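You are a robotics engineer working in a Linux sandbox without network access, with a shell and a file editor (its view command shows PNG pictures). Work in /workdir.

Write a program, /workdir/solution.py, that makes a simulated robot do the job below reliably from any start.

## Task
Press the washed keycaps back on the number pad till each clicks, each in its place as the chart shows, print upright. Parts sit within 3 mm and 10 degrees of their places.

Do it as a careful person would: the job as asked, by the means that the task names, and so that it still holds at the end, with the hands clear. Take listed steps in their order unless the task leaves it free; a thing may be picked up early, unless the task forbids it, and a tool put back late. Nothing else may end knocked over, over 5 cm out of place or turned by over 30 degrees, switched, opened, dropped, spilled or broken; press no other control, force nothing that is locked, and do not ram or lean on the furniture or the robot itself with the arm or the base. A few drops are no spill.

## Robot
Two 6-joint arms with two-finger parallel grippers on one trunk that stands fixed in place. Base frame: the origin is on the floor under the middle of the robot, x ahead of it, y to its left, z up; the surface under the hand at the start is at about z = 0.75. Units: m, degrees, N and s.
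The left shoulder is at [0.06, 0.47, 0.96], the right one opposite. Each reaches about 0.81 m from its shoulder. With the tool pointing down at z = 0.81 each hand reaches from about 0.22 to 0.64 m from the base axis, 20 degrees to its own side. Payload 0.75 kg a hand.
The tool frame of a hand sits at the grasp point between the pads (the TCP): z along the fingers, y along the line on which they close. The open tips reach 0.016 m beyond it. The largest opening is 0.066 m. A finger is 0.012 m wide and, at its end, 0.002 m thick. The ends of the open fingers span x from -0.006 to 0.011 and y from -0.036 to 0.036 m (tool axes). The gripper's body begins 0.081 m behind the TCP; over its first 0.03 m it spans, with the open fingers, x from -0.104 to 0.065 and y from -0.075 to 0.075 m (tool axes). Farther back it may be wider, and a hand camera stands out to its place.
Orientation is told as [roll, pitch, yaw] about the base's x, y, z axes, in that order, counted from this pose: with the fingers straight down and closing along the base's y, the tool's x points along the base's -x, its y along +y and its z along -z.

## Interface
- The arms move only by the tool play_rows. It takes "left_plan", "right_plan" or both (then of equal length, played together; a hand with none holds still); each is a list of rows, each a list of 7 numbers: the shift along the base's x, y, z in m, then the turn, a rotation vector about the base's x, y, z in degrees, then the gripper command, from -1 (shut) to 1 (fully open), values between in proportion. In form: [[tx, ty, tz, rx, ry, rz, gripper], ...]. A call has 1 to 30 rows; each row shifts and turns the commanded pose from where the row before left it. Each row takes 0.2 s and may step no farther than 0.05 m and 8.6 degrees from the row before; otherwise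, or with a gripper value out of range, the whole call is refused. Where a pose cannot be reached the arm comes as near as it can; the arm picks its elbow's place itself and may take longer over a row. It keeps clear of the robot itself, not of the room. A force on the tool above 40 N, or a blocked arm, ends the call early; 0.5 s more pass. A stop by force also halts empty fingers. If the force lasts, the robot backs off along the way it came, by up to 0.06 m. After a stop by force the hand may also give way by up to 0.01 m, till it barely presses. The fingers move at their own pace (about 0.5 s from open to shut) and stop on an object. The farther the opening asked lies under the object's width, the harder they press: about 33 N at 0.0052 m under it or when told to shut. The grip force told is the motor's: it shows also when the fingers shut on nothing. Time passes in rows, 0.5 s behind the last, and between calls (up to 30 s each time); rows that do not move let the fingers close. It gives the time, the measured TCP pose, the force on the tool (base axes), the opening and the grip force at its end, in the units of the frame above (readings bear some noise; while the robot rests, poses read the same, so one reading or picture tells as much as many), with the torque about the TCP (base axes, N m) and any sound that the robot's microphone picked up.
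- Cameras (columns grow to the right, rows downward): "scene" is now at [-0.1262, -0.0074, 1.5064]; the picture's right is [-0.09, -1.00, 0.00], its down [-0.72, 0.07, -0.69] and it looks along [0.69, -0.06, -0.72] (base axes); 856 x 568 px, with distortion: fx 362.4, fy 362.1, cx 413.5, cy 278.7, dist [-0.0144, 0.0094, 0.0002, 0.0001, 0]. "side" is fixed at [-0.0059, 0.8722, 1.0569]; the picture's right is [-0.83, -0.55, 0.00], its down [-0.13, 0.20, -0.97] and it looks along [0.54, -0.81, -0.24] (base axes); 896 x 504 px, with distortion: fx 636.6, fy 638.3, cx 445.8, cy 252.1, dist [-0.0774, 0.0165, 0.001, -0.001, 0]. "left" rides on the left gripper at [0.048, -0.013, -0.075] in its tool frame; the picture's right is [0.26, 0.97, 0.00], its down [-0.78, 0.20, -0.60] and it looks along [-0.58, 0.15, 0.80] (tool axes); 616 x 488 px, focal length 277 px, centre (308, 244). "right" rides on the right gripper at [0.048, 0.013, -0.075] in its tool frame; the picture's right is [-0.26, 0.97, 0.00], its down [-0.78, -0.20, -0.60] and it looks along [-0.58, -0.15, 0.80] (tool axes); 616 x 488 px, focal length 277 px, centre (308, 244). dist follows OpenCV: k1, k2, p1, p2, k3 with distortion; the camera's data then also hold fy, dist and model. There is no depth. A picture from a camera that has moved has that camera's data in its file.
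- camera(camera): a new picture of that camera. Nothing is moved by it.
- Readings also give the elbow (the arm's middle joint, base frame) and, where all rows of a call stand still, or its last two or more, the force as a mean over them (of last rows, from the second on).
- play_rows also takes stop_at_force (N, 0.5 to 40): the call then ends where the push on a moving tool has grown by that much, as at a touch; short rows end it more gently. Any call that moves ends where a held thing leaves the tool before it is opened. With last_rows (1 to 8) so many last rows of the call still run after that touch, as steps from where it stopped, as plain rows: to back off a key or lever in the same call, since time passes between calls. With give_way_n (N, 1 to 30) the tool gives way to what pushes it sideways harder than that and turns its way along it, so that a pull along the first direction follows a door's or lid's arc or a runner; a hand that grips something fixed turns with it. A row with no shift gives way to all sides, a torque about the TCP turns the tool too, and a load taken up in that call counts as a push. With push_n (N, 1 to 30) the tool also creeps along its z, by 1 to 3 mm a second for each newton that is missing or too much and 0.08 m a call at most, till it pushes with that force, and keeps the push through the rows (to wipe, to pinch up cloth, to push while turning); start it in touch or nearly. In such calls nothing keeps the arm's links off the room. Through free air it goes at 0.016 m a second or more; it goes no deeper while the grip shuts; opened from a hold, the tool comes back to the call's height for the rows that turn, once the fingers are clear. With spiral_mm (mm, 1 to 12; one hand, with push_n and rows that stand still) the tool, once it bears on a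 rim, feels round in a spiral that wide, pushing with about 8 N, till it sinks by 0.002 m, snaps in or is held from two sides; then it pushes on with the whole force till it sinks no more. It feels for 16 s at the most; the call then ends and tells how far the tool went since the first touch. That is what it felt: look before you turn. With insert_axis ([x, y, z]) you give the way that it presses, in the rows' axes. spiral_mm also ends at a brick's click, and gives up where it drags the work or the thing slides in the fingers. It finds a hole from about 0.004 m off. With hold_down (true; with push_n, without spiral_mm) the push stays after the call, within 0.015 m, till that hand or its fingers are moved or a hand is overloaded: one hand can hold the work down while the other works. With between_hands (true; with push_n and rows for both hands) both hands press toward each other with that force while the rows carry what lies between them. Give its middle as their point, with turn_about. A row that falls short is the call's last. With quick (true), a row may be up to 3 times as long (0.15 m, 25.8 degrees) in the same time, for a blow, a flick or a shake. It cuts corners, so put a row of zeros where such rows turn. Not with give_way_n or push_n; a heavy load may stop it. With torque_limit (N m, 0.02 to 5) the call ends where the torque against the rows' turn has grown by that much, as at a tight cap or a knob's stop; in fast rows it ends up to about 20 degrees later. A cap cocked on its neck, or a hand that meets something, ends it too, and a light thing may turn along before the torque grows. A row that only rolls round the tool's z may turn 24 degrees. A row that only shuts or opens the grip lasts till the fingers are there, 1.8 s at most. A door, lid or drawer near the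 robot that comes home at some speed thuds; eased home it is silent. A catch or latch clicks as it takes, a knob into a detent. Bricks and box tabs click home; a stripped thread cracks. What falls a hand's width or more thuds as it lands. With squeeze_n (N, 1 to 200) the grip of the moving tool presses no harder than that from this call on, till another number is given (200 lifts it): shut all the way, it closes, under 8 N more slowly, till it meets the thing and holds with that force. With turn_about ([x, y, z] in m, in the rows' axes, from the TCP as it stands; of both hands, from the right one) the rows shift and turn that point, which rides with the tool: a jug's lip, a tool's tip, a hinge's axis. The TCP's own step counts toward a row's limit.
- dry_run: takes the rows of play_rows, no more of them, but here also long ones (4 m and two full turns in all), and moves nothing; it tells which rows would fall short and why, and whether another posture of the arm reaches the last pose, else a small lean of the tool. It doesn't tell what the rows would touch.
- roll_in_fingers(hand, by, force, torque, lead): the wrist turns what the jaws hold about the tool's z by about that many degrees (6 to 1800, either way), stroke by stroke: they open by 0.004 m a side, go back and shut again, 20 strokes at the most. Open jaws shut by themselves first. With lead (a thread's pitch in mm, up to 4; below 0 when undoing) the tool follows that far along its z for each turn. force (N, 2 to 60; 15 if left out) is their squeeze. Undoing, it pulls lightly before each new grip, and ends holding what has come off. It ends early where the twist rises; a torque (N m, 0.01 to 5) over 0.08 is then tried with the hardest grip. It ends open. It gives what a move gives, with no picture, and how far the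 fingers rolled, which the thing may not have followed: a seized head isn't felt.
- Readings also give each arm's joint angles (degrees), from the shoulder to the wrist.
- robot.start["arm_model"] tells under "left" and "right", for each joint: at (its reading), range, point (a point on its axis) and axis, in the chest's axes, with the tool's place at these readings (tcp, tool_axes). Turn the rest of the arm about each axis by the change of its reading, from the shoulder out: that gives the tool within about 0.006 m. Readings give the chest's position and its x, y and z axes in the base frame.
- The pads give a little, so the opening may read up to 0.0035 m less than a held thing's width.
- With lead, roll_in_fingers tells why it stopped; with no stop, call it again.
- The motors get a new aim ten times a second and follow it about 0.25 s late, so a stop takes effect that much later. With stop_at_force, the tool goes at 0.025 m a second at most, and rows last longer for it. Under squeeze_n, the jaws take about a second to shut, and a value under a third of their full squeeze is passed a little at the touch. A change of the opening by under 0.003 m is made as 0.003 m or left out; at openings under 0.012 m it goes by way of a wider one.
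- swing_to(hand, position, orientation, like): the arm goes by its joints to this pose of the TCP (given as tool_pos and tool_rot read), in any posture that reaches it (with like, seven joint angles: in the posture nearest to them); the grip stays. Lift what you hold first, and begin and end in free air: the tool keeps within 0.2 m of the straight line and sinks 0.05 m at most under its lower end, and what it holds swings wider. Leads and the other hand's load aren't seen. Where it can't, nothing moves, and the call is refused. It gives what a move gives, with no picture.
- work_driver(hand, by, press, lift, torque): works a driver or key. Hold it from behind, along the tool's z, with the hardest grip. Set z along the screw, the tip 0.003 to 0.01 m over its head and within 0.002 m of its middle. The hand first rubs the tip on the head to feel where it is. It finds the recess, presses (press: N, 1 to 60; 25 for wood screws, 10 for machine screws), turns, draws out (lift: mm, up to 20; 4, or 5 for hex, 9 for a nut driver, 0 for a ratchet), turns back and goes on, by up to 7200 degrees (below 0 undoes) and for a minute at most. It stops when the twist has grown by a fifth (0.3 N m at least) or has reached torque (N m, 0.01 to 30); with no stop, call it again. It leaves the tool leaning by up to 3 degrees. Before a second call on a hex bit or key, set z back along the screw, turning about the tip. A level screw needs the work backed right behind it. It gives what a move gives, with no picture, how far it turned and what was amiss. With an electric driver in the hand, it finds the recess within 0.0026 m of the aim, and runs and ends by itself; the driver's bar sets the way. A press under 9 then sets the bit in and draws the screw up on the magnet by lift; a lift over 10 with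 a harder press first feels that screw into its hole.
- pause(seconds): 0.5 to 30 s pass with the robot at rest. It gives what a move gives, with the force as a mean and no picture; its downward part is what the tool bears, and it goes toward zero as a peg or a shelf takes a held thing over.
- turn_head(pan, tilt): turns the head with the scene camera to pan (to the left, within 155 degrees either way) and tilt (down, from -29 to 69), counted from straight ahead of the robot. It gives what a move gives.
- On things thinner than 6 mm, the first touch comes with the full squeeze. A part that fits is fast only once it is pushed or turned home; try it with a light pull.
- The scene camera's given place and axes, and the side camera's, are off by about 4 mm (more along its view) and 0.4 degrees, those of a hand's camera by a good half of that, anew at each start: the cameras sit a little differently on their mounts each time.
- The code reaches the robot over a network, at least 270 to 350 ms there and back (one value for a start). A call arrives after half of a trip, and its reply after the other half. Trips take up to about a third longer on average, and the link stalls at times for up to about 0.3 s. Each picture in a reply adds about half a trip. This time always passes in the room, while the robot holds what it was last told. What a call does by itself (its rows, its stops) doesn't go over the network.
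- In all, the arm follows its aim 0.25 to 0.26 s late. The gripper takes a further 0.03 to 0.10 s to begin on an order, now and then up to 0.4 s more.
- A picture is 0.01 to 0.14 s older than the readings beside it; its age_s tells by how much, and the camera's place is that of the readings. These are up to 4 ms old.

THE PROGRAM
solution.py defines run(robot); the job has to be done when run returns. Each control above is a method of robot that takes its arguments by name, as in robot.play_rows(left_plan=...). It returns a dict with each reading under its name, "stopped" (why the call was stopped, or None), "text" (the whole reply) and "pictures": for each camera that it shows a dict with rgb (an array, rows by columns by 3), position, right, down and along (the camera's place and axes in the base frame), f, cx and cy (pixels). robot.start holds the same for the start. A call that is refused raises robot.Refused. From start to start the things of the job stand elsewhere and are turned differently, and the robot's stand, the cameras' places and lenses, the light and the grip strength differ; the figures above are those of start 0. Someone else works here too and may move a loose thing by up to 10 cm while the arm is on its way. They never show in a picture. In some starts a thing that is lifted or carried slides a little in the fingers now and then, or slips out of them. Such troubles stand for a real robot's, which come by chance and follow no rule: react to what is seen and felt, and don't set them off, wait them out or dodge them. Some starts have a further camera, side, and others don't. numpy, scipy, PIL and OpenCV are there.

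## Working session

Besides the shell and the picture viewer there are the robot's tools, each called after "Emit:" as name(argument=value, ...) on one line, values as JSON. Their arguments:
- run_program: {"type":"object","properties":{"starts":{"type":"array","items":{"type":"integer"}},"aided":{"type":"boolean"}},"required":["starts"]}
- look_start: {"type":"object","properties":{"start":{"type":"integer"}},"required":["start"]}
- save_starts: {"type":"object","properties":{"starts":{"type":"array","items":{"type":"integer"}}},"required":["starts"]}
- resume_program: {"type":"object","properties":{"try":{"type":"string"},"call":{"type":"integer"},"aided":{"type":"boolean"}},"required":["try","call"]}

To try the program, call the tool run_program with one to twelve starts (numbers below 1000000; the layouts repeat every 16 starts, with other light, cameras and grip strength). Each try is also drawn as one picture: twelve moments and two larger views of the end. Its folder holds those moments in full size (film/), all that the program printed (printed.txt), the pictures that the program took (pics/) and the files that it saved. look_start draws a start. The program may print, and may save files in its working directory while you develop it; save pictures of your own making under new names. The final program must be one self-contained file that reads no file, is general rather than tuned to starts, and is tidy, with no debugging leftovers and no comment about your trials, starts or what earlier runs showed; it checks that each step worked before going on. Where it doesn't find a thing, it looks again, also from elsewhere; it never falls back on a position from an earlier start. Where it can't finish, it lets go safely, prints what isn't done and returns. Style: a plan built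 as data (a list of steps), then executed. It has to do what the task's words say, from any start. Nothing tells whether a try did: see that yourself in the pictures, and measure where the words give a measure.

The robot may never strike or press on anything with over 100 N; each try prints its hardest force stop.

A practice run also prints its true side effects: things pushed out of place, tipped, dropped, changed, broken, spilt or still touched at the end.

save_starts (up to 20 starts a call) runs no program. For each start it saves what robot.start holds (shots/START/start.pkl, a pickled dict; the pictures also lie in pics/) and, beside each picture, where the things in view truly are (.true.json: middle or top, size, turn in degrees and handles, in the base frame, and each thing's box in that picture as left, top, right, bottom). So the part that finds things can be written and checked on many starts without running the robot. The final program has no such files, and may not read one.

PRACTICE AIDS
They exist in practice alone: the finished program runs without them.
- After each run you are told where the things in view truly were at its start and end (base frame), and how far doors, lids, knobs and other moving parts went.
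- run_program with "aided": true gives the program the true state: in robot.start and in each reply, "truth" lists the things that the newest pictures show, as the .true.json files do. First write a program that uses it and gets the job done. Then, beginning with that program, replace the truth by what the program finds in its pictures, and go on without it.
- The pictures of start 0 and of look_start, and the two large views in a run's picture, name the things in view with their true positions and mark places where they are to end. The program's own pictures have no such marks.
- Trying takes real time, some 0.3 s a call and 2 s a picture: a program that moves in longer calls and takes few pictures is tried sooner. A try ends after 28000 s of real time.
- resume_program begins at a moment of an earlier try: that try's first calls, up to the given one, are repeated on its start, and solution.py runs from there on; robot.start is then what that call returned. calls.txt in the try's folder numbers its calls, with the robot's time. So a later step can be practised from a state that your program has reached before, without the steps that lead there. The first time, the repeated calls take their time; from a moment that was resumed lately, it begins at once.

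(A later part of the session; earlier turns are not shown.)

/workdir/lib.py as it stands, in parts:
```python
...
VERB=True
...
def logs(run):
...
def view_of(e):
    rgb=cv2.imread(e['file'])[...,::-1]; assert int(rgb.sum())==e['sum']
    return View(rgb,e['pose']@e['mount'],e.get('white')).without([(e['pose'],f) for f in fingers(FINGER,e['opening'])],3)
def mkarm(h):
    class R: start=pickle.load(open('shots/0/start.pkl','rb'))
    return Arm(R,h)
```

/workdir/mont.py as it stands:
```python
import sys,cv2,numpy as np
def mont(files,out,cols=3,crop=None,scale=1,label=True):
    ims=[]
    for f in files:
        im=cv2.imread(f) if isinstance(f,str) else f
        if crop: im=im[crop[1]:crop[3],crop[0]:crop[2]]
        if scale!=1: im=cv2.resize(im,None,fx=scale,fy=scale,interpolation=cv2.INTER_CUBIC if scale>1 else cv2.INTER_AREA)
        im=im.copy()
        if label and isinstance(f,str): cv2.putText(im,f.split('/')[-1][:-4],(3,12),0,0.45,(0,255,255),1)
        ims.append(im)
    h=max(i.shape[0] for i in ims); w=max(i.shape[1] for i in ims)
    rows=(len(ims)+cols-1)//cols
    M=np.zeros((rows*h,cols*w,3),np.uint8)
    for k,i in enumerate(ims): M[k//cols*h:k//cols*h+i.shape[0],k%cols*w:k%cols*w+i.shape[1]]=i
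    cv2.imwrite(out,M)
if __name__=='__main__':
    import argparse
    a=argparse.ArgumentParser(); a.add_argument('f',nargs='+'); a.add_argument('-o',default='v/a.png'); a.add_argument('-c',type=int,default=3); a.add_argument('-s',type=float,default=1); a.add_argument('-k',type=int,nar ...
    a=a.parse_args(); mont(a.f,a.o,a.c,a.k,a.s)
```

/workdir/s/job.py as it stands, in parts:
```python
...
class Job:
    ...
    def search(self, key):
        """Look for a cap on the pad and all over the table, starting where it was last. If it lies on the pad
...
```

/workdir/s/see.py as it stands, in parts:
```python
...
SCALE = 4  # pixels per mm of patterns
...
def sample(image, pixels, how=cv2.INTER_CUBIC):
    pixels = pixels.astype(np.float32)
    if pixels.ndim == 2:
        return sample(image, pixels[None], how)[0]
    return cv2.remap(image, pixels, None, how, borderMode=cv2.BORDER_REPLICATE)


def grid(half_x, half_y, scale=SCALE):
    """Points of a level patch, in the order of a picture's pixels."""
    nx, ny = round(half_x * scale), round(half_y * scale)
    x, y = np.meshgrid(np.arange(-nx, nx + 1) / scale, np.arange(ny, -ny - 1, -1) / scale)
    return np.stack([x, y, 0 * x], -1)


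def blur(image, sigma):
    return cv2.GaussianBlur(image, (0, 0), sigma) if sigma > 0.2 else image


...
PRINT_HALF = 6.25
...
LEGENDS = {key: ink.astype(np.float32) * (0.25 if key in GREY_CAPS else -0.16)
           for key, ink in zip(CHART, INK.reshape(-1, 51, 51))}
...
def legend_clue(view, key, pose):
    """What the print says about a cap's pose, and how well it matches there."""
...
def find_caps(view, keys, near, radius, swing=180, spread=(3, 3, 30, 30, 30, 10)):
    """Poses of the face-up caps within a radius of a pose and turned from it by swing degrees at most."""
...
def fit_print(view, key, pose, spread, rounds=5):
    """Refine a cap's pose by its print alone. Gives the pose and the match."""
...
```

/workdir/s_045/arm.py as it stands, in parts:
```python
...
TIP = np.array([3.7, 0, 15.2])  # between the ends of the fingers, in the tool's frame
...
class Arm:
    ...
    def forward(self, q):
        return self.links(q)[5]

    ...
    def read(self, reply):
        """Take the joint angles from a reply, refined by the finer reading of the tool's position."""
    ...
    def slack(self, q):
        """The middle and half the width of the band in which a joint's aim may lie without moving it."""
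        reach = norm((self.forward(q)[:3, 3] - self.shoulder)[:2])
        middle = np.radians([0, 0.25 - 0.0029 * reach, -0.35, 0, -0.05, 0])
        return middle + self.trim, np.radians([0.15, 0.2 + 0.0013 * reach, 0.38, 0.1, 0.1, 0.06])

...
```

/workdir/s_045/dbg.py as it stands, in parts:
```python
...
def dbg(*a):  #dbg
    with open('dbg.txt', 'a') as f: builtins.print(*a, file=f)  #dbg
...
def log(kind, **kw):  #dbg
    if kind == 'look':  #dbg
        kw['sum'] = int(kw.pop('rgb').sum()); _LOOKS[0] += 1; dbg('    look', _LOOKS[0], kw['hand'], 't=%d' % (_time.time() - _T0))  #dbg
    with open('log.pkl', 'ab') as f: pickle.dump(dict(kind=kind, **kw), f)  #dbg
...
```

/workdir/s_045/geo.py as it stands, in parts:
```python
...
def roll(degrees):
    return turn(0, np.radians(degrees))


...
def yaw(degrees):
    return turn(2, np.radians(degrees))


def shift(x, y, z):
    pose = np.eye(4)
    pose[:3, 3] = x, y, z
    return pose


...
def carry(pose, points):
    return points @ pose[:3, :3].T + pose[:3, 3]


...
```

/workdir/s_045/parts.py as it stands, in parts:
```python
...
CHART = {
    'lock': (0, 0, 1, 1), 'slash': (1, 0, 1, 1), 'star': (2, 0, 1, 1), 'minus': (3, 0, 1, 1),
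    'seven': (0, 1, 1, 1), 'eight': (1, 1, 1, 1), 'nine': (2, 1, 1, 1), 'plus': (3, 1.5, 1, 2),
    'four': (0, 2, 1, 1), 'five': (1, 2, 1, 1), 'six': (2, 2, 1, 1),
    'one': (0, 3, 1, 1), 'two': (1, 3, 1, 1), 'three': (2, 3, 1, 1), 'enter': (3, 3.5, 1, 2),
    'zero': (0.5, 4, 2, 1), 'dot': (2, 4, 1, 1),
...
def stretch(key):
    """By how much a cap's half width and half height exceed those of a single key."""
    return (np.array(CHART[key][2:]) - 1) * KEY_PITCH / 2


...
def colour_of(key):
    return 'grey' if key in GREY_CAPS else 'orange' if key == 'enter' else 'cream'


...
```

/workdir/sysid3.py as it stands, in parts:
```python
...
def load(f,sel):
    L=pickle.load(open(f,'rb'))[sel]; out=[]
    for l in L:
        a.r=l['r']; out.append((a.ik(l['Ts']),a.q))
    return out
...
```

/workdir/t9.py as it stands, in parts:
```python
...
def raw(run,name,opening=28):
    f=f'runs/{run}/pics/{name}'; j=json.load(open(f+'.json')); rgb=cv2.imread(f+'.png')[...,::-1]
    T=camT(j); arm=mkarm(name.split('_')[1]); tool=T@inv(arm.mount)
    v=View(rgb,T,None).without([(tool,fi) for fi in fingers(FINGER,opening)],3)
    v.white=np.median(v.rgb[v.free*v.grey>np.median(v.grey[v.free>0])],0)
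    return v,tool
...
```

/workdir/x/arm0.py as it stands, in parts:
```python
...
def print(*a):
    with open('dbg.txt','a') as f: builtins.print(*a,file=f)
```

View /workdir/v/a.png

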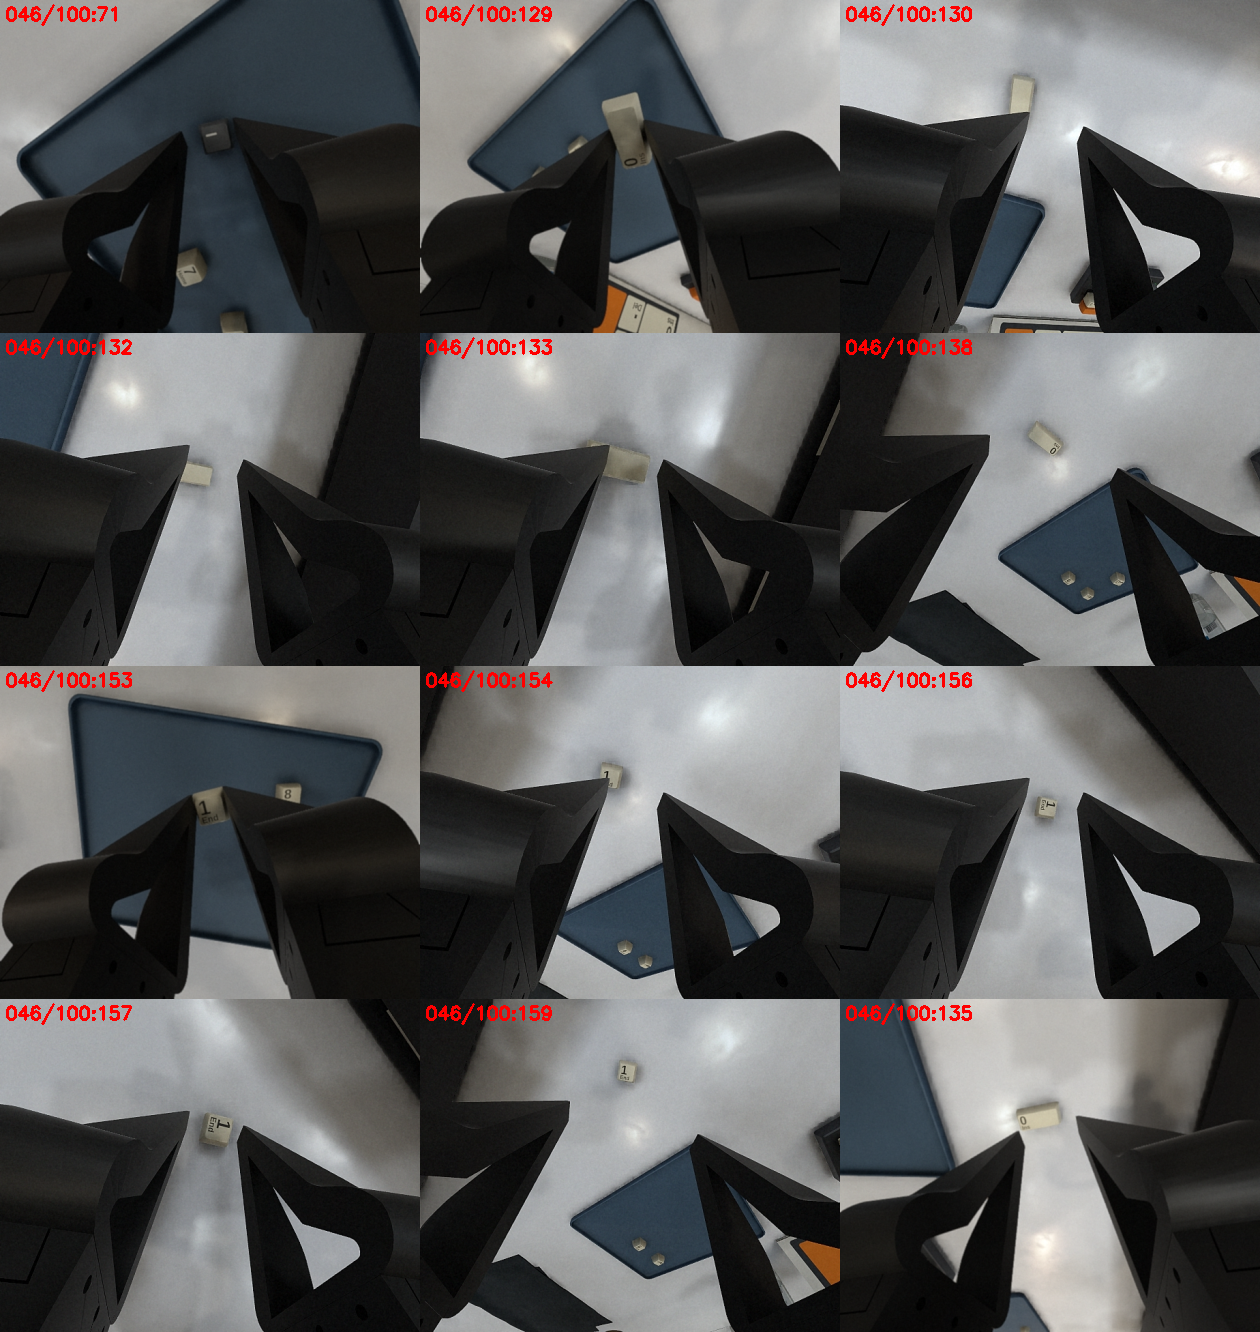

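```bash
cd /workdir && cat > t14.py <<'E'
exec(open('lib.py').read())
L=logs(sys.argv[1]); n=0
for e in L:
    if e['kind']=='look': n+=1
    if e['kind']=='move' and n in map(int,sys.argv[2:]):
        a=mkarm(e['hand']); print(n,'goal',carry(a.forward(e['goal']),TIP),'err',carry(a.forward(e['end']),TIP)-carry(a.forward(e['goal']),TIP),'dq',np.degrees(e['end']-e['goal']),'F',e['force'],'mid',np.degrees(e['middle'])[[1,3,4,5]])
E
python3 t14.py 046_start100 70 71 74 152 | cut -c1-220; sed -n 336,346p runs/046_start100/dbg.txt
```

```text
70 goal [504.73 -22.11 772.02] err [-2.45 -1.81 -2.81] dq [ 0.05 -0.21  0.95 -0.   -0.54 -0.11] F [4.2, 4.5, -1.2] mid [-1.16  0.06  0.13  0.03]
71 goal [504.56 -24.39 755.29] err [1.91 1.97 6.21] dq [ 0.07 -0.48 -0.12 -0.26 -0.1   0.26] F [0.3, -0.2, 0.7] mid [-1.15  0.06  0.13  0.03]
71 goal [504.56 -24.39 755.29] err [2.56 2.42 6.31] dq [-0.   -0.5   0.02  0.09 -0.56 -0.14] F [2.7, 2.5, 0.8] mid [-1.15  0.06  0.13  0.03]
71 goal [504.56 -24.39 755.29] err [2.47 2.36 6.32] dq [-0.03 -0.38 -0.32  0.17 -0.05 -0.02] F [-0.5, -0.1, 0.9] mid [-1.15  0.06  0.13  0.03]
71 goal [504.56 -24.39 755.29] err [1.63 1.97 6.22] dq [ 0.01 -0.5  -0.08  0.09 -0.08  0.2 ] F [-2.0, -2.2, 2.0] mid [-1.15  0.06  0.13  0.03]
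71 goal [504.56 -24.39 755.29] err [1.14 1.74 6.12] dq [ 0.07 -0.52 -0.1  -0.13  0.11  0.62] F [-2.3, -2.7, 1.6] mid [-1.16  0.06  0.13  0.03]
71 goal [504.56 -24.39 755.29] err [1.31 1.65 5.87] dq [ 0.04 -0.51 -0.04 -0.06 -0.03  0.23] F [2.6, 2.7, 3.2] mid [-1.16  0.06  0.13  0.03]
71 goal [504.56 -24.39 755.29] err [1.22 1.55 6.05] dq [ 0.   -0.59  0.12  0.14 -0.16  0.07] F [1.6, 3.1, 3.4] mid [-1.16  0.06  0.13  0.03]
71 goal [504.56 -24.39 755.29] err [1.53 1.91 6.06] dq [-0.01 -0.56  0.1   0.23 -0.3  -0.21] F [3.7, 2.8, 4.7] mid [-1.16  0.06  0.13  0.03]
71 goal [504.56 -24.39 755.29] err [1.79 2.29 6.38] dq [ 0.07 -0.53 -0.02 -0.13 -0.28  0.25] F [2.5, 3.1, 0.2] mid [-1.15  0.06  0.13  0.03]
71 goal [504.56 -24.39 755.29] err [1.8  1.34 6.14] dq [-0.05 -0.52 -0.08  0.14  0.02 -0.04] F [-0.8, 1.5, 2.4] mid [-1.16  0.06  0.13  0.03]
71 goal [506.36 -23.05 776.44] err [0.55 0.2  1.54] dq [ 0.   -0.21  0.19 -0.09 -0.29  0.13] F [0.9, 1.2, -1.5] mid [-1.16  0.06  0.13  0.03]
71 goal [506.91 -22.85 824.9 ] err [-0.84 -1.99 -0.07] dq [-0.01 -0.36  0.66 -0.29 -0.2   0.11] F [3.0, 1.4, -0.1] mid [-1.16  0.06  0.13  0.03]
74 goal [505.13 -24.1  762.47] err [-1.6  -0.78 -0.77] dq [-0.01  0.01  0.02  0.15  0.46 -0.16] F [-3.1, -4.0, -0.4] mid [-1.18  0.06  0.13  0.03]
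74 goal [505.13 -24.1  762.47] err [ 0.47 -0.13  0.21] dq [ 0.    0.03 -0.11 -0.19  0.07 -0.03] F [4.3, 2.8, -1.1] mid [-1.18  0.02  0.07  0.06]
74 goal [504.79 -24.74 824.9 ] err [-2.54 -2.22 -2.43] dq [-0.03 -0.19  0.7   0.14  0.09 -0.15] F [-3.2, -2.6, -1.1] mid [-1.18  0.06  0.05  0.07]
152 goal [547.31 -96.94 760.93] err [0.85 1.14 2.54] dq [-0.01 -0.22 -0.02  0.13 -0.15  0.16] F [-1.2, -0.7, -0.9] mid [-1.19  0.08  0.11 -0.02]
152 goal [547.31 -96.94 760.93] err [1.48 1.33 2.79] dq [-0.   -0.2  -0.07 -0.   -0.26  0.19] F [2.5, 2.5, -0.1] mid [-1.15  0.05  0.14 -0.05]
152 goal [547.31 -96.94 760.93] err [0.63 0.44 2.23] dq [-0.01 -0.23  0.05 -0.   -0.08  0.01] F [-3.2, -3.6, -0.2] mid [-1.11  0.06  0.19 -0.09]
152 goal [547.31 -96.94 760.93] err [1.01 0.61 1.45] dq [-0.02 -0.1  -0.04 -0.03 -0.17  0.02] F [-0.2, 0.3, -1.0] mid [-1.06  0.06  0.21 -0.09]
152 goal [547.31 -96.94 760.93] err [0.5  1.7  1.51] dq [ 0.   -0.12 -0.    0.3  -0.31 -0.23] F [0.5, 1.4, -0.4] mid [-1.04  0.06  0.24 -0.09]
152 goal [547.31 -96.94 760.93] err [-0.18 -0.04  0.84] dq [-0.02 -0.12  0.06  0.1   0.06 -0.03] F [-2.6, -2.5, -0.3] mid [-1.04  0.    0.3  -0.05]
152 goal [548.33 -96.2  824.9 ] err [-3.32 -3.47 -3.39] dq [-0.03 -0.39  1.3  -0.1  -0.27  0.37] F [-3.2, -3.5, -0.8] mid [-1.05 -0.02  0.29 -0.04]
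ROUTE minus cost 14.8 right 90 -20 [  0.     0.     0.   290.    80.   762.36] t=839
    look 73 right t=848
      found minus match 0.95 share 0.80 sharp 2.2 [  3.93  -0.1  -30.77 502.92 -26.2  769.07]
    look 74 right t=852
      found minus match 0.94 share 0.92 sharp 2.7 [  3.77   0.18 -30.72 502.71 -27.89 769.66]
      grasp error [-1.6  -0.78 -0.77] [1.68 0.96 0.12]
      grasp error [ 0.47 -0.13  0.21] [-0.2  -0.47 -0.15]
    look 75 right t=863
      held minus match 0.90 share 1.00 [-2.29  0.14  0.13  0.27 -0.16 -1.1 ] opening 17.3 tip [-0.22  3.45 -5.93]
      down 3 [0.07 1.84 4.81] [-0.9, 0.6, 1.2]
CHECK 317
```

```bash
cd /workdir && sed -n 547,560p runs/046_start100/dbg.txt | cut -c1-150; python3 - <<'E'
import re,glob,numpy as np
# last grasp error of every grasp, and the heights of close sights
E=[];Z=[]
for f in sorted(glob.glob('runs/03[89]*/dbg.txt')+glob.glob('runs/04[06]*/dbg.txt')):
    L=open(f).read().split('\n')
    for i,l in enumerate(L):
        if 'grasp error' in l and 'grasp error' not in L[i+1]:
            n=0
            while 'grasp error' in L[i-n]: n+=1
            m=re.search(r'found (\w+) match (\S+) share (\S+) sharp \S+ \[(.*)\]',L[i-n])
            h=next((x for x in L[i:i+4] if ' held ' in x),None)
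            if m:
                v=np.array(m[4].split(),float); e=np.array(re.search(r'\[(.*?)\]',l)[1].split(),float)
                d=float(re.search(r'tip \[(.*?)\]',h)[1].split()[2]) if h else np.nan
                E.append((n,*e,float(m[3]),v[5],d,v[3]>370,m[1] in('lock','slash','star','minus','plus')))
E=np.array(E); np.set_printoptions(suppress=True,precision=2,linewidth=150)
print(len(E),np.bincount(E[:,0].astype(int)))
for name,s in (('tray good',(E[:,7]>0)&(E[:,4]>0.85)),('tray poor',(E[:,7]>0)&(E[:,4]<=0.85)),('tray grey',(E[:,7]>0)&(E[:,8]>0)),('table',E[:,7]==0)):
    print(name,s.sum(),'z',np.percentile(E[s,5],[0,5,25,50,75,95,100]),'depth',np.nanpercentile(E[s,6],[0,5,50,95,100]),'errz',np.percentile(E[s,3],[0,5,50,95,100]))
print(E[E[:,0]>=9])
E
```

```text
ROUTE enter cost 4.9 left 0 -20 None t=1416
    look 119 left t=1423
      found enter match 0.91 share 1.00 sharp 2.3 [  2.83  -1.49 -69.36 569.73 398.87 766.18]
    look 120 left t=1427
      found enter match 0.91 share 1.00 sharp 2.8 [  3.01  -1.67 -69.33 567.06 397.7  766.72]
      grasp error [-1.67 -1.18 -2.23] [ 0.23 -2.1   2.17]
      grasp error [-1.03 -1.05 -1.89] [ 0.03 -1.43  1.91]
      grasp error [-1.29 -0.45 -2.19] [ 0.74 -1.49  1.98]
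      grasp error [-1.37 -0.27 -1.39] [ 0.66 -1.45  1.16]
      grasp error [-1.49 -1.11 -0.93] [-0.21 -1.83  0.95]
      grasp error [ 1.36 -0.58 -0.54] [-0.77  1.04  0.91]
    look 121 left t=1448
      held enter match 0.90 share 1.00 [ 0.19  0.09  0.17 -0.05  0.64  0.1 ] opening 36.4 tip [ 4.7  -0.04 -7.91]
    look 122 left t=1454
519 [  0 146 132  83  45  34  18  11   7   4  39]
tray good 324 z [746.52 761.42 765.71 766.84 767.49 768.7  770.36] depth [-11.21 -10.11  -8.49  -6.71  -4.54] errz [-2.1  -0.98 -0.18  1.07 18.28]
tray poor 23 z [756.9  757.81 763.62 765.86 766.56 767.31 767.68] depth [-11.36 -10.84  -9.22  -6.95  -6.4 ] errz [-1.72 -0.93 -0.24  7.35 11.5 ]
tray grey 115 z [746.52 758.48 763.87 766.3  767.01 768.05 769.66] depth [-11.36 -10.69  -8.68  -6.79  -5.93] errz [-1.98 -0.98 -0.19  6.2  18.28]
table 172 z [757.07 758.06 759.63 761.72 764.36 764.98 768.17] depth [-12.5  -10.39  -8.49  -6.7   -3.9 ] errz [-3.71 -0.94  0.16  1.22  7.87]
[[ 10.    -0.28  -0.31  -0.95   0.98 768.84  -9.42   1.     0.  ]
 [ 10.    -0.75  -0.09  -1.5    1.   767.05 -10.71   1.     0.  ]
 [ 10.    -2.    -0.01  -1.26   1.   766.95  -9.9    1.     0.  ]
 [ 10.    -0.21  -0.44  -1.46   0.99 760.71 -11.11   1.     1.  ]
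 [ 10.    -0.8    1.21  -1.27   0.96 761.34 -10.5    1.     1.  ]
 [ 10.    -0.84   0.31  -1.98   1.   761.56 -11.13   1.     1.  ]
 [ 10.    -0.4   -1.59   1.52   1.   764.03  -6.53   0.     0.  ]
 [ 10.     0.22   3.7    6.35   0.91 755.76    nan   1.     1.  ]
 [  9.     0.34  -0.01  -0.99   1.   761.52 -10.57   0.     1.  ]
 [ 10.    -0.9    0.84  -1.01   0.9  763.7   -9.28   0.     0.  ]
 [ 10.    -0.12   0.43  -0.97   0.9  766.67 -11.21   1.     1.  ]
 [ 10.    -0.95   0.56  -2.1    0.99 768.57 -10.04   1.     0.  ]
 [ 10.    -1.2   -0.04   0.41   1.   766.99  -8.67   1.     0.  ]
 [ 10.     2.59  -0.93   7.75   0.98 763.15    nan   1.     0.  ]
 [ 10.     2.04  -0.64   8.03   0.89 761.98    nan   1.     0.  ]
 [ 10.     1.23  -0.35   6.7    0.85 762.92    nan   1.     0.  ]
 [ 10.     2.07  -0.22   7.26   0.94 762.9     nan   1.     0.  ]
 [ 10.     3.46   3.54  11.5    0.74 756.9     nan   1.     1.  ]
 [ 10.     4.21   1.64   9.91   0.92 752.91    nan   1.     1.  ]
 [ 10.     5.75   3.55  18.28   0.97 747.16    nan   1.     1.  ]
 [ 10.     7.52   2.45  17.64   0.91 746.52    nan   1.     1.  ]
 [ 10.     1.07   1.44   7.42   0.65 757.3     nan   1.     1.  ]
 [  9.     0.21  -0.06   0.51   1.   767.16  -8.84   1.     0.  ]
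 [  9.    -0.3    0.1    0.87   0.96 758.98  -6.46   1.     1.  ]
 [ 10.     0.3    0.12  -3.71   0.91 761.86 -12.5    0.     0.  ]
 [ 10.    -0.64   0.56  -1.61   0.95 759.95 -10.51   0.     0.  ]
 [ 10.     0.78   1.28   1.72   0.99 765.25  -6.83   1.     0.  ]
 [ 10.     0.35   0.74  -0.72   0.93 762.52  -9.16   0.     0.  ]
 [ 10.    -1.12  -0.1   -1.72   0.84 767.15 -10.36   1.     1.  ]
 [ 10.     1.45  -1.86   3.05   0.88 759.99  -5.97   0.     1.  ]
 [ 10.     0.98  -4.81   7.87   1.   761.52    nan   0.     1.  ]
 [ 10.     1.86  -4.65   5.07   1.   760.04    nan   0.     1.  ]
 [ 10.     1.25  -3.32   3.63   1.   759.97  -4.69   0.     1.  ]
 [ 10.     0.97   0.1    1.72   0.9  762.36  -9.53   1.     1.  ]
 [ 10.     0.49  -0.24   1.67   1.   764.36  -8.05   0.     0.  ]
 [ 10.     0.92   0.13   2.47   0.97 764.36  -8.87   0.     0.  ]
 [ 10.     2.64  -3.12  10.58   0.89 761.72    nan   1.     0.  ]
 [ 10.     3.07  -4.38  10.59   0.99 761.61    nan   1.     0.  ]
 [  9.     0.15  -0.38  -0.37   1.   762.31  -7.01   1.     0.  ]
 [ 10.    -1.26  -0.95   1.53   0.85 764.36  -9.97   0.     0.  ]
 [ 10.    -0.79   0.67  -3.08   0.94 763.59 -10.76   0.     0.  ]
 [ 10.    -2.48  -1.37   1.39   0.97 764.36  -8.29   0.     0.  ]
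 [ 10.     1.8    1.34   6.14   0.63 762.36    nan   1.     1.  ]]
```

```bash
cd /workdir && python3 - <<'E'
__name__='x'
exec(open('t9.py').read()); VERB=True
for n in '483_left','485_left','509_left','511_left','536_left','538_left':
    v,tool=raw('045_start100',n,47)
    print(n,carry(tool,TIP)); find_caps(v,['enter'],shift(568,397,766.4),25)
E
python3 t14.py 046_start100 119 120 | cut -c1-220; awk '$1>=405 && $1<=445' runs/045_start100/calls.txt | tr '\n' ';'
```

```text
483_left [576.26 395.72 826.08]
      found enter match 0.91 share 1.00 sharp 2.2 [  2.76  -1.61 -69.47 569.16 402.27 766.17]
485_left [572.25 397.83 776.06]
      found enter match 0.92 share 1.00 sharp 2.8 [  2.93  -1.86 -69.43 566.63 401.45 766.83]
509_left [569.61 396.72 825.79]
      found enter match 0.90 share 1.00 sharp 2.2 [  2.71  -1.79 -66.02 566.17 401.09 766.03]
511_left [569.57 397.11 776.07]
      found enter match 0.92 share 1.00 sharp 2.8 [  2.82  -1.94 -66.06 563.36 400.17 766.98]
536_left [566.03 396.99 824.  ]
      found enter match 0.88 share 1.00 sharp 1.9 [  2.71  -2.49 -63.7  567.05 388.79 769.14]
538_left [569.19 392.73 775.88]
      found enter match 0.92 share 1.00 sharp 2.6 [  2.86  -3.02 -63.79 564.14 387.69 769.46]
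119 goal [571.8  395.63 775.43] err [ 0.08  0.01 -0.91] dq [ 0.19  0.25 -0.19 -0.58  0.26  0.6 ] F [0.3, 0.7, 0.0] mid [-1.45 -0.15  0.44  0.16]
120 goal [569.16 394.46 759.28] err [-1.67 -1.18 -2.23] dq [ 0.02  0.29 -0.01 -0.46  0.29  0.61] F [0.5, 0.4, -1.3] mid [-1.44 -0.15  0.44  0.16]
120 goal [567.49 393.28 764.04] err [-0.55 -0.67 -1.86] dq [-0.02  0.23  0.01 -0.22 -0.04  0.4 ] F [0.6, -0.2, -0.4] mid [-1.5  -0.09  0.39  0.1 ]
120 goal [569.16 394.46 759.28] err [-1.03 -1.05 -1.89] dq [-0.01  0.26 -0.04 -0.34  0.17  0.5 ] F [2.0, -0.7, 0.1] mid [-1.5  -0.09  0.39  0.1 ]
120 goal [568.13 393.42 764.39] err [-0.66 -0.48 -1.61] dq [-0.02  0.18  0.03 -0.14 -0.03  0.19] F [0.8, -0.3, -1.4] mid [-1.55 -0.03  0.35  0.05]
120 goal [569.16 394.46 759.28] err [-1.29 -0.45 -2.19] dq [ 0.03  0.27 -0.02 -0.23  0.19  0.39] F [1.5, 0.7, -0.7] mid [-1.55 -0.03  0.35  0.05]
120 goal [567.87 394.01 764.08] err [-0.23 -0.63 -0.45] dq [ 0.    0.07 -0.   -0.24  0.04  0.19] F [0.6, 0.0, -0.8] mid [-1.6   0.01  0.32 -0.01]
120 goal [569.16 394.46 759.28] err [-1.37 -0.27 -1.39] dq [-0.02  0.15 -0.01  0.06  0.23 -0.28] F [1.8, 0.6, -1.5] mid [-1.61  0.01  0.32 -0.01]
120 goal [567.79 394.19 764.88] err [ 0.53 -0.43 -0.33] dq [-0.01  0.05  0.04 -0.23 -0.22  0.28] F [4.2, -0.1, -0.9] mid [-1.63  0.    0.27  0.05]
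120 goal [569.16 394.46 759.28] err [-1.49 -1.11 -0.93] dq [-0.03  0.11  0.01 -0.22  0.31  0.28] F [1.1, -0.1, -0.5] mid [-1.64  0.    0.27  0.05]
120 goal [569.16 394.46 759.28] err [ 1.36 -0.58 -0.54] dq [-0.    0.1   0.01 -0.41 -0.43  0.35] F [3.5, -0.2, -2.0] mid [-1.66  0.05  0.21 -0.01]
120 goal [570.1  393.88 824.9 ] err [-0.83 -0.39  0.23] dq [ 0.04 -0.22  0.42 -0.37 -0.27  0.18] F [-1.3, 0.3, -0.8] mid [-1.66  0.1   0.27 -0.07]
405 812.8 s play_rows;406 814.5 s play_rows;407 816.1 s play_rows;408 818.0 s play_rows;409 820.2 s play_rows;410 820.6 s camera;411 825.9 s play_rows;412 826.2 s camera;413 828.4 s play_rows;414 828.7 s camera;415 830.6 s play_rows;416 832.4 s play_rows;417 832.7 s camera;418 834.6 s play_rows;419 836.2 s play_rows;420 837.9 s play_rows;421 838.2 s camera;422 840.1 s play_rows;423 841.6 s play_rows;424 844.9 s play_rows;425 846.5 s play_rows;426 847.8 s play_rows;427 849.8 s play_rows;428 851.7 s play_rows;429 852.1 s camera;430 859.8 s play_rows;431 860.2 s camera;432 862.7 s play_rows;433 863.0 s camera;434 865.3 s play_rows;435 866.9 s play_rows;436 868.7 s play_rows;437 870.3 s play_rows;438 872.2 s play_rows;439 873.8 s play_rows;440 875.6 s play_rows;441 877.4 s play_rows;442 879.2 s play_rows;443 880.9 s play_rows;444 882.7 s play_rows;445 884.3 s play_rows;
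```

```bash
cd /workdir && cat > t15.py <<'E'
exec(open('lib.py').read())
import ast
for run in ['046_start100','046_start107','038_start1','038_start3','038_start10']:
    L=[]
    with open(f'runs/{run}/log.pkl','rb') as f:
        while 1:
            try: L.append(pickle.load(f))
            except EOFError: break
    for h in 'left','right':
        a=mkarm(h); M=[e for e in L if e['kind']=='move' and e['hand']==h]
        T=np.array([np.degrees(e['middle']-a.slack(e['goal'])[0])[[1,3,4,5]] for e in M])
        print(run,h,len(M),'min',T.min(0),'max',T.max(0),'mean',T.mean(0))
        if run=='046_start100' and h=='left': print(T[::8].T)
E
python3 t15.py
```

```text
046_start100 left 440 min [-0.58 -0.27 -0.13 -0.07] max [0.   0.12 0.61 0.29] mean [-0.28 -0.04  0.2   0.14]
[[-0.    0.   -0.04 -0.09 -0.09 -0.1  -0.1  -0.08 -0.1  -0.09 -0.07 -0.07 -0.14 -0.17 -0.21 -0.24 -0.25 -0.23 -0.23 -0.25 -0.39 -0.38 -0.38 -0.29 -0.4  -0.44 -0.41 -0.25 -0.15 -0.21 -0.4  -0.37
  -0.19 -0.19 -0.19 -0.24 -0.27 -0.21 -0.21 -0.26 -0.34 -0.34 -0.36 -0.44 -0.42 -0.42 -0.42 -0.38 -0.42 -0.56 -0.57 -0.55 -0.51 -0.51 -0.53]
 [ 0.    0.    0.01 -0.03  0.02  0.03 -0.01 -0.02 -0.01 -0.04  0.03  0.04  0.04 -0.02 -0.05 -0.04 -0.03 -0.01 -0.01 -0.05 -0.02 -0.13 -0.17 -0.27 -0.15 -0.09 -0.18 -0.1  -0.15 -0.15  0.    0.04
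  -0.02 -0.02 -0.02 -0.01 -0.03 -0.01 -0.01 -0.01 -0.06 -0.04  0.01 -0.06 -0.19 -0.19 -0.19 -0.08 -0.03 -0.06 -0.01  0.04  0.04  0.09  0.06]
 [ 0.    0.   -0.07 -0.04 -0.02 -0.05 -0.04 -0.04 -0.07  0.04  0.34  0.35  0.26  0.15  0.23  0.29  0.31  0.41  0.41  0.4   0.3   0.19  0.17  0.13  0.22  0.26  0.31  0.41  0.6   0.49  0.32  0.43
   0.52  0.52  0.52  0.47  0.4   0.35  0.34  0.37  0.31  0.3   0.26  0.24 -0.08 -0.1  -0.1   0.07  0.01  0.03 -0.06 -0.11 -0.08  0.03  0.  ]
 [ 0.    0.    0.1   0.13  0.16  0.15  0.16  0.14  0.    0.11  0.17  0.18  0.08  0.13  0.21  0.23  0.26  0.19  0.19  0.14  0.12  0.05  0.12  0.2   0.09  0.02  0.22  0.16  0.24  0.16  0.05  0.01
   0.18  0.18  0.18  0.17  0.2   0.13  0.12  0.09  0.12  0.11  0.1   0.1   0.26  0.29  0.29  0.21  0.13  0.17  0.18  0.16  0.13  0.06  0.07]]
046_start100 right 170 min [-0.   -0.02  0.   -0.13] max [0.65 0.12 0.35 0.07] mean [ 0.36  0.05  0.17 -0.01]
046_start107 left 113 min [-0.06 -0.09 -0.01  0.  ] max [0.06 0.01 0.17 0.17] mean [ 0.02 -0.04  0.06  0.07]
046_start107 right 447 min [-0.1  -0.33 -0.14 -0.07] max [0.21 0.23 0.72 0.55] mean [ 0.06 -0.04  0.27  0.19]
038_start1 left 164 min [-0.08 -0.08 -0.23 -0.17] max [0.36 0.09 0.19 0.25] mean [ 0.13  0.   -0.01  0.02]
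038_start1 right 267 min [-0.   -0.41 -0.13 -0.35] max [0.39 0.19 0.64 0.4 ] mean [ 0.17 -0.01  0.18 -0.  ]
038_start3 left 472 min [-0.15 -0.38 -0.66 -0.47] max [0.32 0.27 0.07 0.1 ] mean [ 0.04 -0.08 -0.25 -0.14]
038_start3 right 151 min [-0.   -0.04 -0.31 -0.18] max [0.26 0.15 0.05 0.03] mean [ 0.09  0.04 -0.1  -0.05]
038_start10 left 781 min [-0.07 -0.29 -0.47 -0.88] max [0.41 0.2  0.55 0.11] mean [ 0.23 -0.03 -0.02 -0.26]
038_start10 right 132 min [-0.09 -0.   -0.07 -0.24] max [0.05 0.09 0.27 0.  ] mean [-0.01  0.05  0.05 -0.11]
```

```bash
cd /workdir && ./sm.sh 046_start107 | cut -c1-200; grep -n -B7 -A6 TROUBLE runs/046_start107/dbg.txt | cut -c1-140; grep -n "def find_caps" -A22 s/see.py | cut -c1-150;  grep -n "def sight_cap" -A18 s/job.py | cut -c1-60
```

```text
== 046_start107

53 four 3.2 r q180 l-15 g2 d-6.8 m0.91 o o o c p20*
92 lock 11.8 l q0 l0 relay g1 d-8.6 m0.87
103 lock 5.3 r q180 l-20 g3 d-8.3 m0.82 o o o c p20*
138 star 12.1 l q0 l5 relay g1 d-8.7 m0.88
149 star 2.2 r q0 l10 !153:the star cap is not where it was 
155 STRAY search star [257.25 -7.21]
159 star 3.5 r q90 l-15 g5 d-8.9 m0.84 o o o c c c c p20*
206 dot 1.8 r q270 l10 g2 d-9.1 m0.83 o o c c c c RETRY g2 d-8.3 m0.81 o o c p20*
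255 five 8.5 l q0 l0 relay g2 d-8.5 m0.93
267 five 2.0 r q180 l-10 g1 d-8.4 m0.95 o o o c p20*
306 slash 3.5 r q0 l15 g2 d-8.7 m0.90 o o c c p20*
338 minus 2.7 r q0 l5 g1 d-8.8 m0.89 o o c p20*
368 three 7.5 l q270 l5 relay g2 d-8.6 m0.91
380 three 0.9 r q270 l5 g2 d-8.5 m0.89 o o c p20*
413 nine 9.0 l q90 l0 relay g2 d-9.0 m0.92
425 nine 2.4 r q90 l-10 g2 d-9.2 m0.93 o o c p20 p27 g2 d-11.7 m0.92 NOCLICK [-1.84 -1.32 3.5 ] RETRY o o o c p20*
485 seven 9.7 r q270 l20 g1 d-8.3 m0.91 o o c c c c p20 p27*
522 enter 9.1 l q270 l10 relay g3 d-8.4 m0.91
535 enter 1.2 r q0 l0 g1 d-7.0 m0.81 o o c c p20*
568 zero 1.6 r q180 l-10 g8 d-8.2 m0.93 o o o c c c c p20*
613 one 9.1 r q90 l-20 g3 d-7.5 m0.94 o o o !661:the pad is not where it was 
673 one 4.0 r q270 l15 g3 d-8.8 m0.92 o o c p20*
708 plus 14.1 l q0 l5 relay g1 d-8.1 m0.91
719 plus 5.0 r q90 l0/-8 g3 d-9.3 m0.88 o o o c c c c RETRY o o c STEM 0.87 0.75 [ 7.18 6.1 2.46 0.86 -0.08 -0.14] f f f f p20*
787 eight 32.8 r q0 l10 g2 d-8.0 m0.94 CROWD o o STEM 0.96 0.77 [ 1.15 2.74 -0.32 -0.39 -0.11 1.39] f f p20*
825 two 33.1 l q90 l0 relay g3 d-9.2 m0.90
838 two 26.7 r q180 l-10 g5 d-8.1 m0.91 CROWD o o STEM 0.93 0.70 [ 1.01 1.58 -0.56 -0.47 0.06 0.3 ] f f f f p20*
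879 six 26.5 r q270 l10 g2 d-8.5 m0.93 CROWD o o o STEM 0.95 0.93 [ 3.24 -1.3 -1.04 -0.07 0.14 2.03] f f f p20*
933 STRAY inspect set() set()
146-      down 3 [-0.43  0.32  1.45] [1.3, -2.9, 3.4]
147-      down 9 [ 0.2  -1.51  5.06] [1.0, -1.9, 4.5]
148-CHECK 125
149-ROUTE star cost 2.2 right 0 10 None t=385
150-    look 34 right t=397
151-      found star match 0.82 share 1.00 sharp 1.7 [  0.77   1.44   0.58 257.25  -7.21 762.98]
152-    look 35 right t=401
153:TROUBLE the star cap is not where it was 
154-    look 36 right t=407
155-STRAY search star [257.25  -7.21]
156-    look 37 right t=411
157-      found star match 0.77 share 1.00 sharp 1.3 [  1.48   0.74   1.68 319.04  10.55 756.36]
158-CHECK 135
159-ROUTE star cost 3.5 right 90 -15 None t=413
--
654-      track 0.94 [ 0.09 -0.02 -0.03]
655-      pad 5 of 5 score 0.89 edge 0.55/75 [ 0.12  0.3  -0.   -1.25  0.35  0.02]
656-      pad 5 of 5 score 0.89 edge 0.55/75 [-0.04  0.34 -0.89  0.76  0.04 -0.3 ]
657-      pad 5 of 5 score 0.89 edge 0.55/75 [-0.11 -0.21  0.98  0.29 -1.76  1.44]
658-      pad 5 of 5 score 0.89 edge 0.55/75 [-0.06  0.   -0.79 -0.11 -1.88  1.11]
659-      pad 1 of 4 score 0.80 edge 0.20/41 [-0.   -0.   -0.   -0.07  0.05 -0.04]
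660-      pad 5 of 5 score 0.89 edge 0.55/75 [-0.88  0.74  0.69 -1.06 -1.18  0.49]
661:TROUBLE the pad is not where it was 
662-    look 139 right t=1696
663-      down 3 [ 0.12 -0.02  4.72] [-0.5, -0.3, 0.8]
664-    look 140 right t=1727
665-      pad 17 of 17 score 0.90 edge 0.94/81 [-0.41 -1.74 -0.91  1.93 -0.32  1.68]
666-      pad 17 of 17 score 0.90 edge 0.94/81 [-0.96  0.31  0.15  1.12 -0.66  1.45]
667-      pad 17 of 17 score 0.90 edge 0.94/81 [-1.02 -0.48 -1.21  3.7  -2.72  4.78]
270:def find_caps(view, keys, near, radius, swing=180, spread=(3, 3, 30, 30, 30, 10)):
271-    """Poses of the face-up caps within a radius of a pose and turned from it by swing degrees at most."""
272-    fits = []
273-    for key, hint in legend_hints(view, keys, near, radius, swing):
274-        if any(quality > 1.2 and (key == other or norm((pose - hint)[:2, 3]) < 15) for quality, other, pose, _, _ in fits):
275-            continue
276-        pose, match, share = fit_cap(view, key, hint, hint, spread)
277-        if (match > 0.72 and share > 0.5 and angle_between(pose[:3, 2], near[:3, 2]) < 4 * spread[0]
278-                and abs(pose[2, 3] - near[2, 3]) < 18 and (match > 0.92 or read_print(view, key, pose)[1:] == (key, 0))):
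279-            fits.append((match + 0.3 * share, key, near_height(view, pose, near[2, 3]), match, share))
280-    found = {}
281-    for _, key, pose, match, share in sorted(fits, key=lambda fit: -fit[0]):
282-        if key not in found and all(norm((other - pose)[:2, 3]) > 15 for other in found.values()):
283-            found[key] = pose
284-            dbg('      found', key, 'match %.2f share %.2f sharp %.1f' % (match, share, view.sharpness(pose)), to_vector(pose))  #dbg
285-    return found
286-
287-
288-def fit_print(view, key, pose, spread, rounds=5):
289-    """Refine a cap's pose by its print alone. Gives the pose and the match."""
290-    prior = pose
291-    for _ in range(rounds):
292-        ink, match = legend_clue(view, key, pose)
232:    def sight_cap(self, arm, key, close):
233-        """Measure a loose cap that should lie under the
234-        view, near = arm.look(), self.caps.pop(key)
235-        floor = self.floor_at(near[:2, 3])
236-        if is_upright(near):
237-            near = shift(0, 0, floor + CAP_HEIGHT - near
238-            found = find_caps(view, [key], near, 4, 0) i
239-            if key not in found and (blob := next(iter(b
240-                found |= find_lying(view, key, blob, flo
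241-        else:
242-            cap = follow_lying(view, key, resting(key, n
243-            found = {} if cap is None else {key: cap}
244-        self.note_caps(found)
245-        if key not in self.caps or norm(to_vector(inv(ne
246-            raise Trouble(f'the {key} cap is not where i
247-        return found[key]
248-
249-    def sight_held(self, arm, view):
250-        """Measure how the cap sits in the fingers. True
```

```bash
cd /workdir && cat > t11.py <<'E'
exec(open('lib.py').read()); VERB=False
base=legend
def mk(c):
    def legend(view,key,pose,scale=SCALE):
        eye = (inv(pose) @ view.pose)[:3, 3]
        sharpness = c*view.sharpness(pose) * max(abs(eye[2]) / norm(eye), 0.6)
        softer = 0.55 * np.sqrt(max(min(sharpness, scale) ** -2 - 3.0 ** -2, 0))
        return sample(blur(LEGENDS[key], softer * SCALE), 25 + grid(PRINT_HALF, PRINT_HALF, scale)[..., :2] * [SCALE, -SCALE])
    return legend
for run in ['046_start107','046_start100','038_start1','038_start3','038_start5']:
    legend=base
    L=logs(run); last=None; H=[]; F=[]
    for e in L:
        if e['kind']=='look': last=e
        if e['kind']=='held' and 'file' in last: H.append((view_of(last),e['key'],e['pose']))
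    for e in [e for e in L if e['kind']=='look'][2:10:2]:
        v=view_of(e); F+=[(v,k,p) for k,p in find_caps(v,list(CHART),shift(*carry(e['pose'],TIP)[:2],766.4),80).items()]
    for c in 1,0.85,0.7:
        legend=mk(c)
        m=np.array([legend_clue(*s)[1] for s in H]); f=np.array([legend_clue(*s)[1] for s in F])
        wrong=np.array([max(fit_print(v,o,p@yaw(q),(0.1,0.1,1,0.5,0.5,0.1),2)[1] for o in CHART for q in (0,90,180,270) if (o,q)!=(k,0) and colour_of(o)==colour_of(k) and np.all(np.roll(stretch(o),q//90)==stretch(k))) for v,k,p in F])
        print(run,c,'held',np.percentile(m,[0,10,50]),'far',np.percentile(f,[0,10,50]),'wrong',np.sort(wrong)[-3:],'margin',np.sort(f-wrong)[:3])
E
time python3 t11.py; grep -n "def fit_pad" -A22 s/see.py | tail -10 | cut -c1-170
```

```text
046_start107 1 held [0.8  0.83 0.91] far [0.87 0.88 0.91] wrong [0.77 0.78 0.8 ] margin [0.16 0.18 0.18]
046_start107 0.85 held [0.85 0.87 0.94] far [0.9  0.92 0.94] wrong [0.78 0.79 0.8 ] margin [0.17 0.18 0.18]
046_start107 0.7 held [0.86 0.91 0.96] far [0.94 0.95 0.96] wrong [0.79 0.79 0.8 ] margin [0.17 0.18 0.19]
046_start100 1 held [0.9  0.91 0.94] far [0.59 0.88 0.94] wrong [0.78 0.78 0.88] margin [0.05 0.18 0.18]
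046_start100 0.85 held [0.87 0.91 0.93] far [0.6  0.82 0.95] wrong [0.79 0.8  0.87] margin [0.05 0.17 0.18]
046_start100 0.7 held [0.8  0.89 0.93] far [0.61 0.7  0.94] wrong [0.8  0.81 0.82] margin [0.05 0.17 0.17]
038_start1 1 held [0.8  0.87 0.94] far [0.89 0.9  0.96] wrong [0.79 0.8  0.81] margin [0.16 0.17 0.18]
038_start1 0.85 held [0.81 0.9  0.95] far [0.86 0.91 0.96] wrong [0.8 0.8 0.8] margin [0.16 0.17 0.18]
038_start1 0.7 held [0.78 0.91 0.96] far [0.78 0.89 0.95] wrong [0.78 0.78 0.81] margin [0.15 0.15 0.17]
038_start3 1 held [0.09 0.93 0.96] far [0.81 0.89 0.97] wrong [0.76 0.79 0.79] margin [0.18 0.19 0.2 ]
038_start3 0.85 held [0.1  0.93 0.95] far [0.75 0.86 0.96] wrong [0.75 0.78 0.79] margin [0.17 0.18 0.19]
038_start3 0.7 held [0.1  0.9  0.94] far [0.65 0.79 0.93] wrong [0.74 0.76 0.78] margin [0.15 0.16 0.18]
038_start5 1 held [0.84 0.89 0.94] far [0.88 0.91 0.95] wrong [0.78 0.79 0.8 ] margin [0.15 0.17 0.18]
038_start5 0.85 held [0.86 0.9  0.95] far [0.9  0.91 0.95] wrong [0.79 0.8  0.8 ] margin [0.16 0.17 0.18]
038_start5 0.7 held [0.87 0.92 0.96] far [0.81 0.91 0.95] wrong [0.78 0.78 0.81] margin [0.16 0.17 0.17]
431-    on_edge = find_edges(view.rgb, pixels, normals, 2 * view.sharpness(pad))[1] > 8 if len(pixels) > 20 else [True]
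432-    dbg('      pad', len(agreed), 'of', len(marks), 'score %.2f edge %.2f/%d' % (np.median([marks[k][0] for k in good]), np.mean(on_edge), len(pixels)), to_vector(inv
433-    if len(agreed) < max(0.6 * len(marks), 2) or np.mean(on_edge) < 0.55:
434-        return pad, 0
435-    return pad, sum(1 + (key in seated) for key in agreed)
436-
437-
438-def find_pad(view, near, radius, seated):
439-    """The pad's pose, searched for within a radius of a pose, or None."""
440-    hints = []
real	1m7.438s
user	1m6.082s
sys	0m0.707s
```

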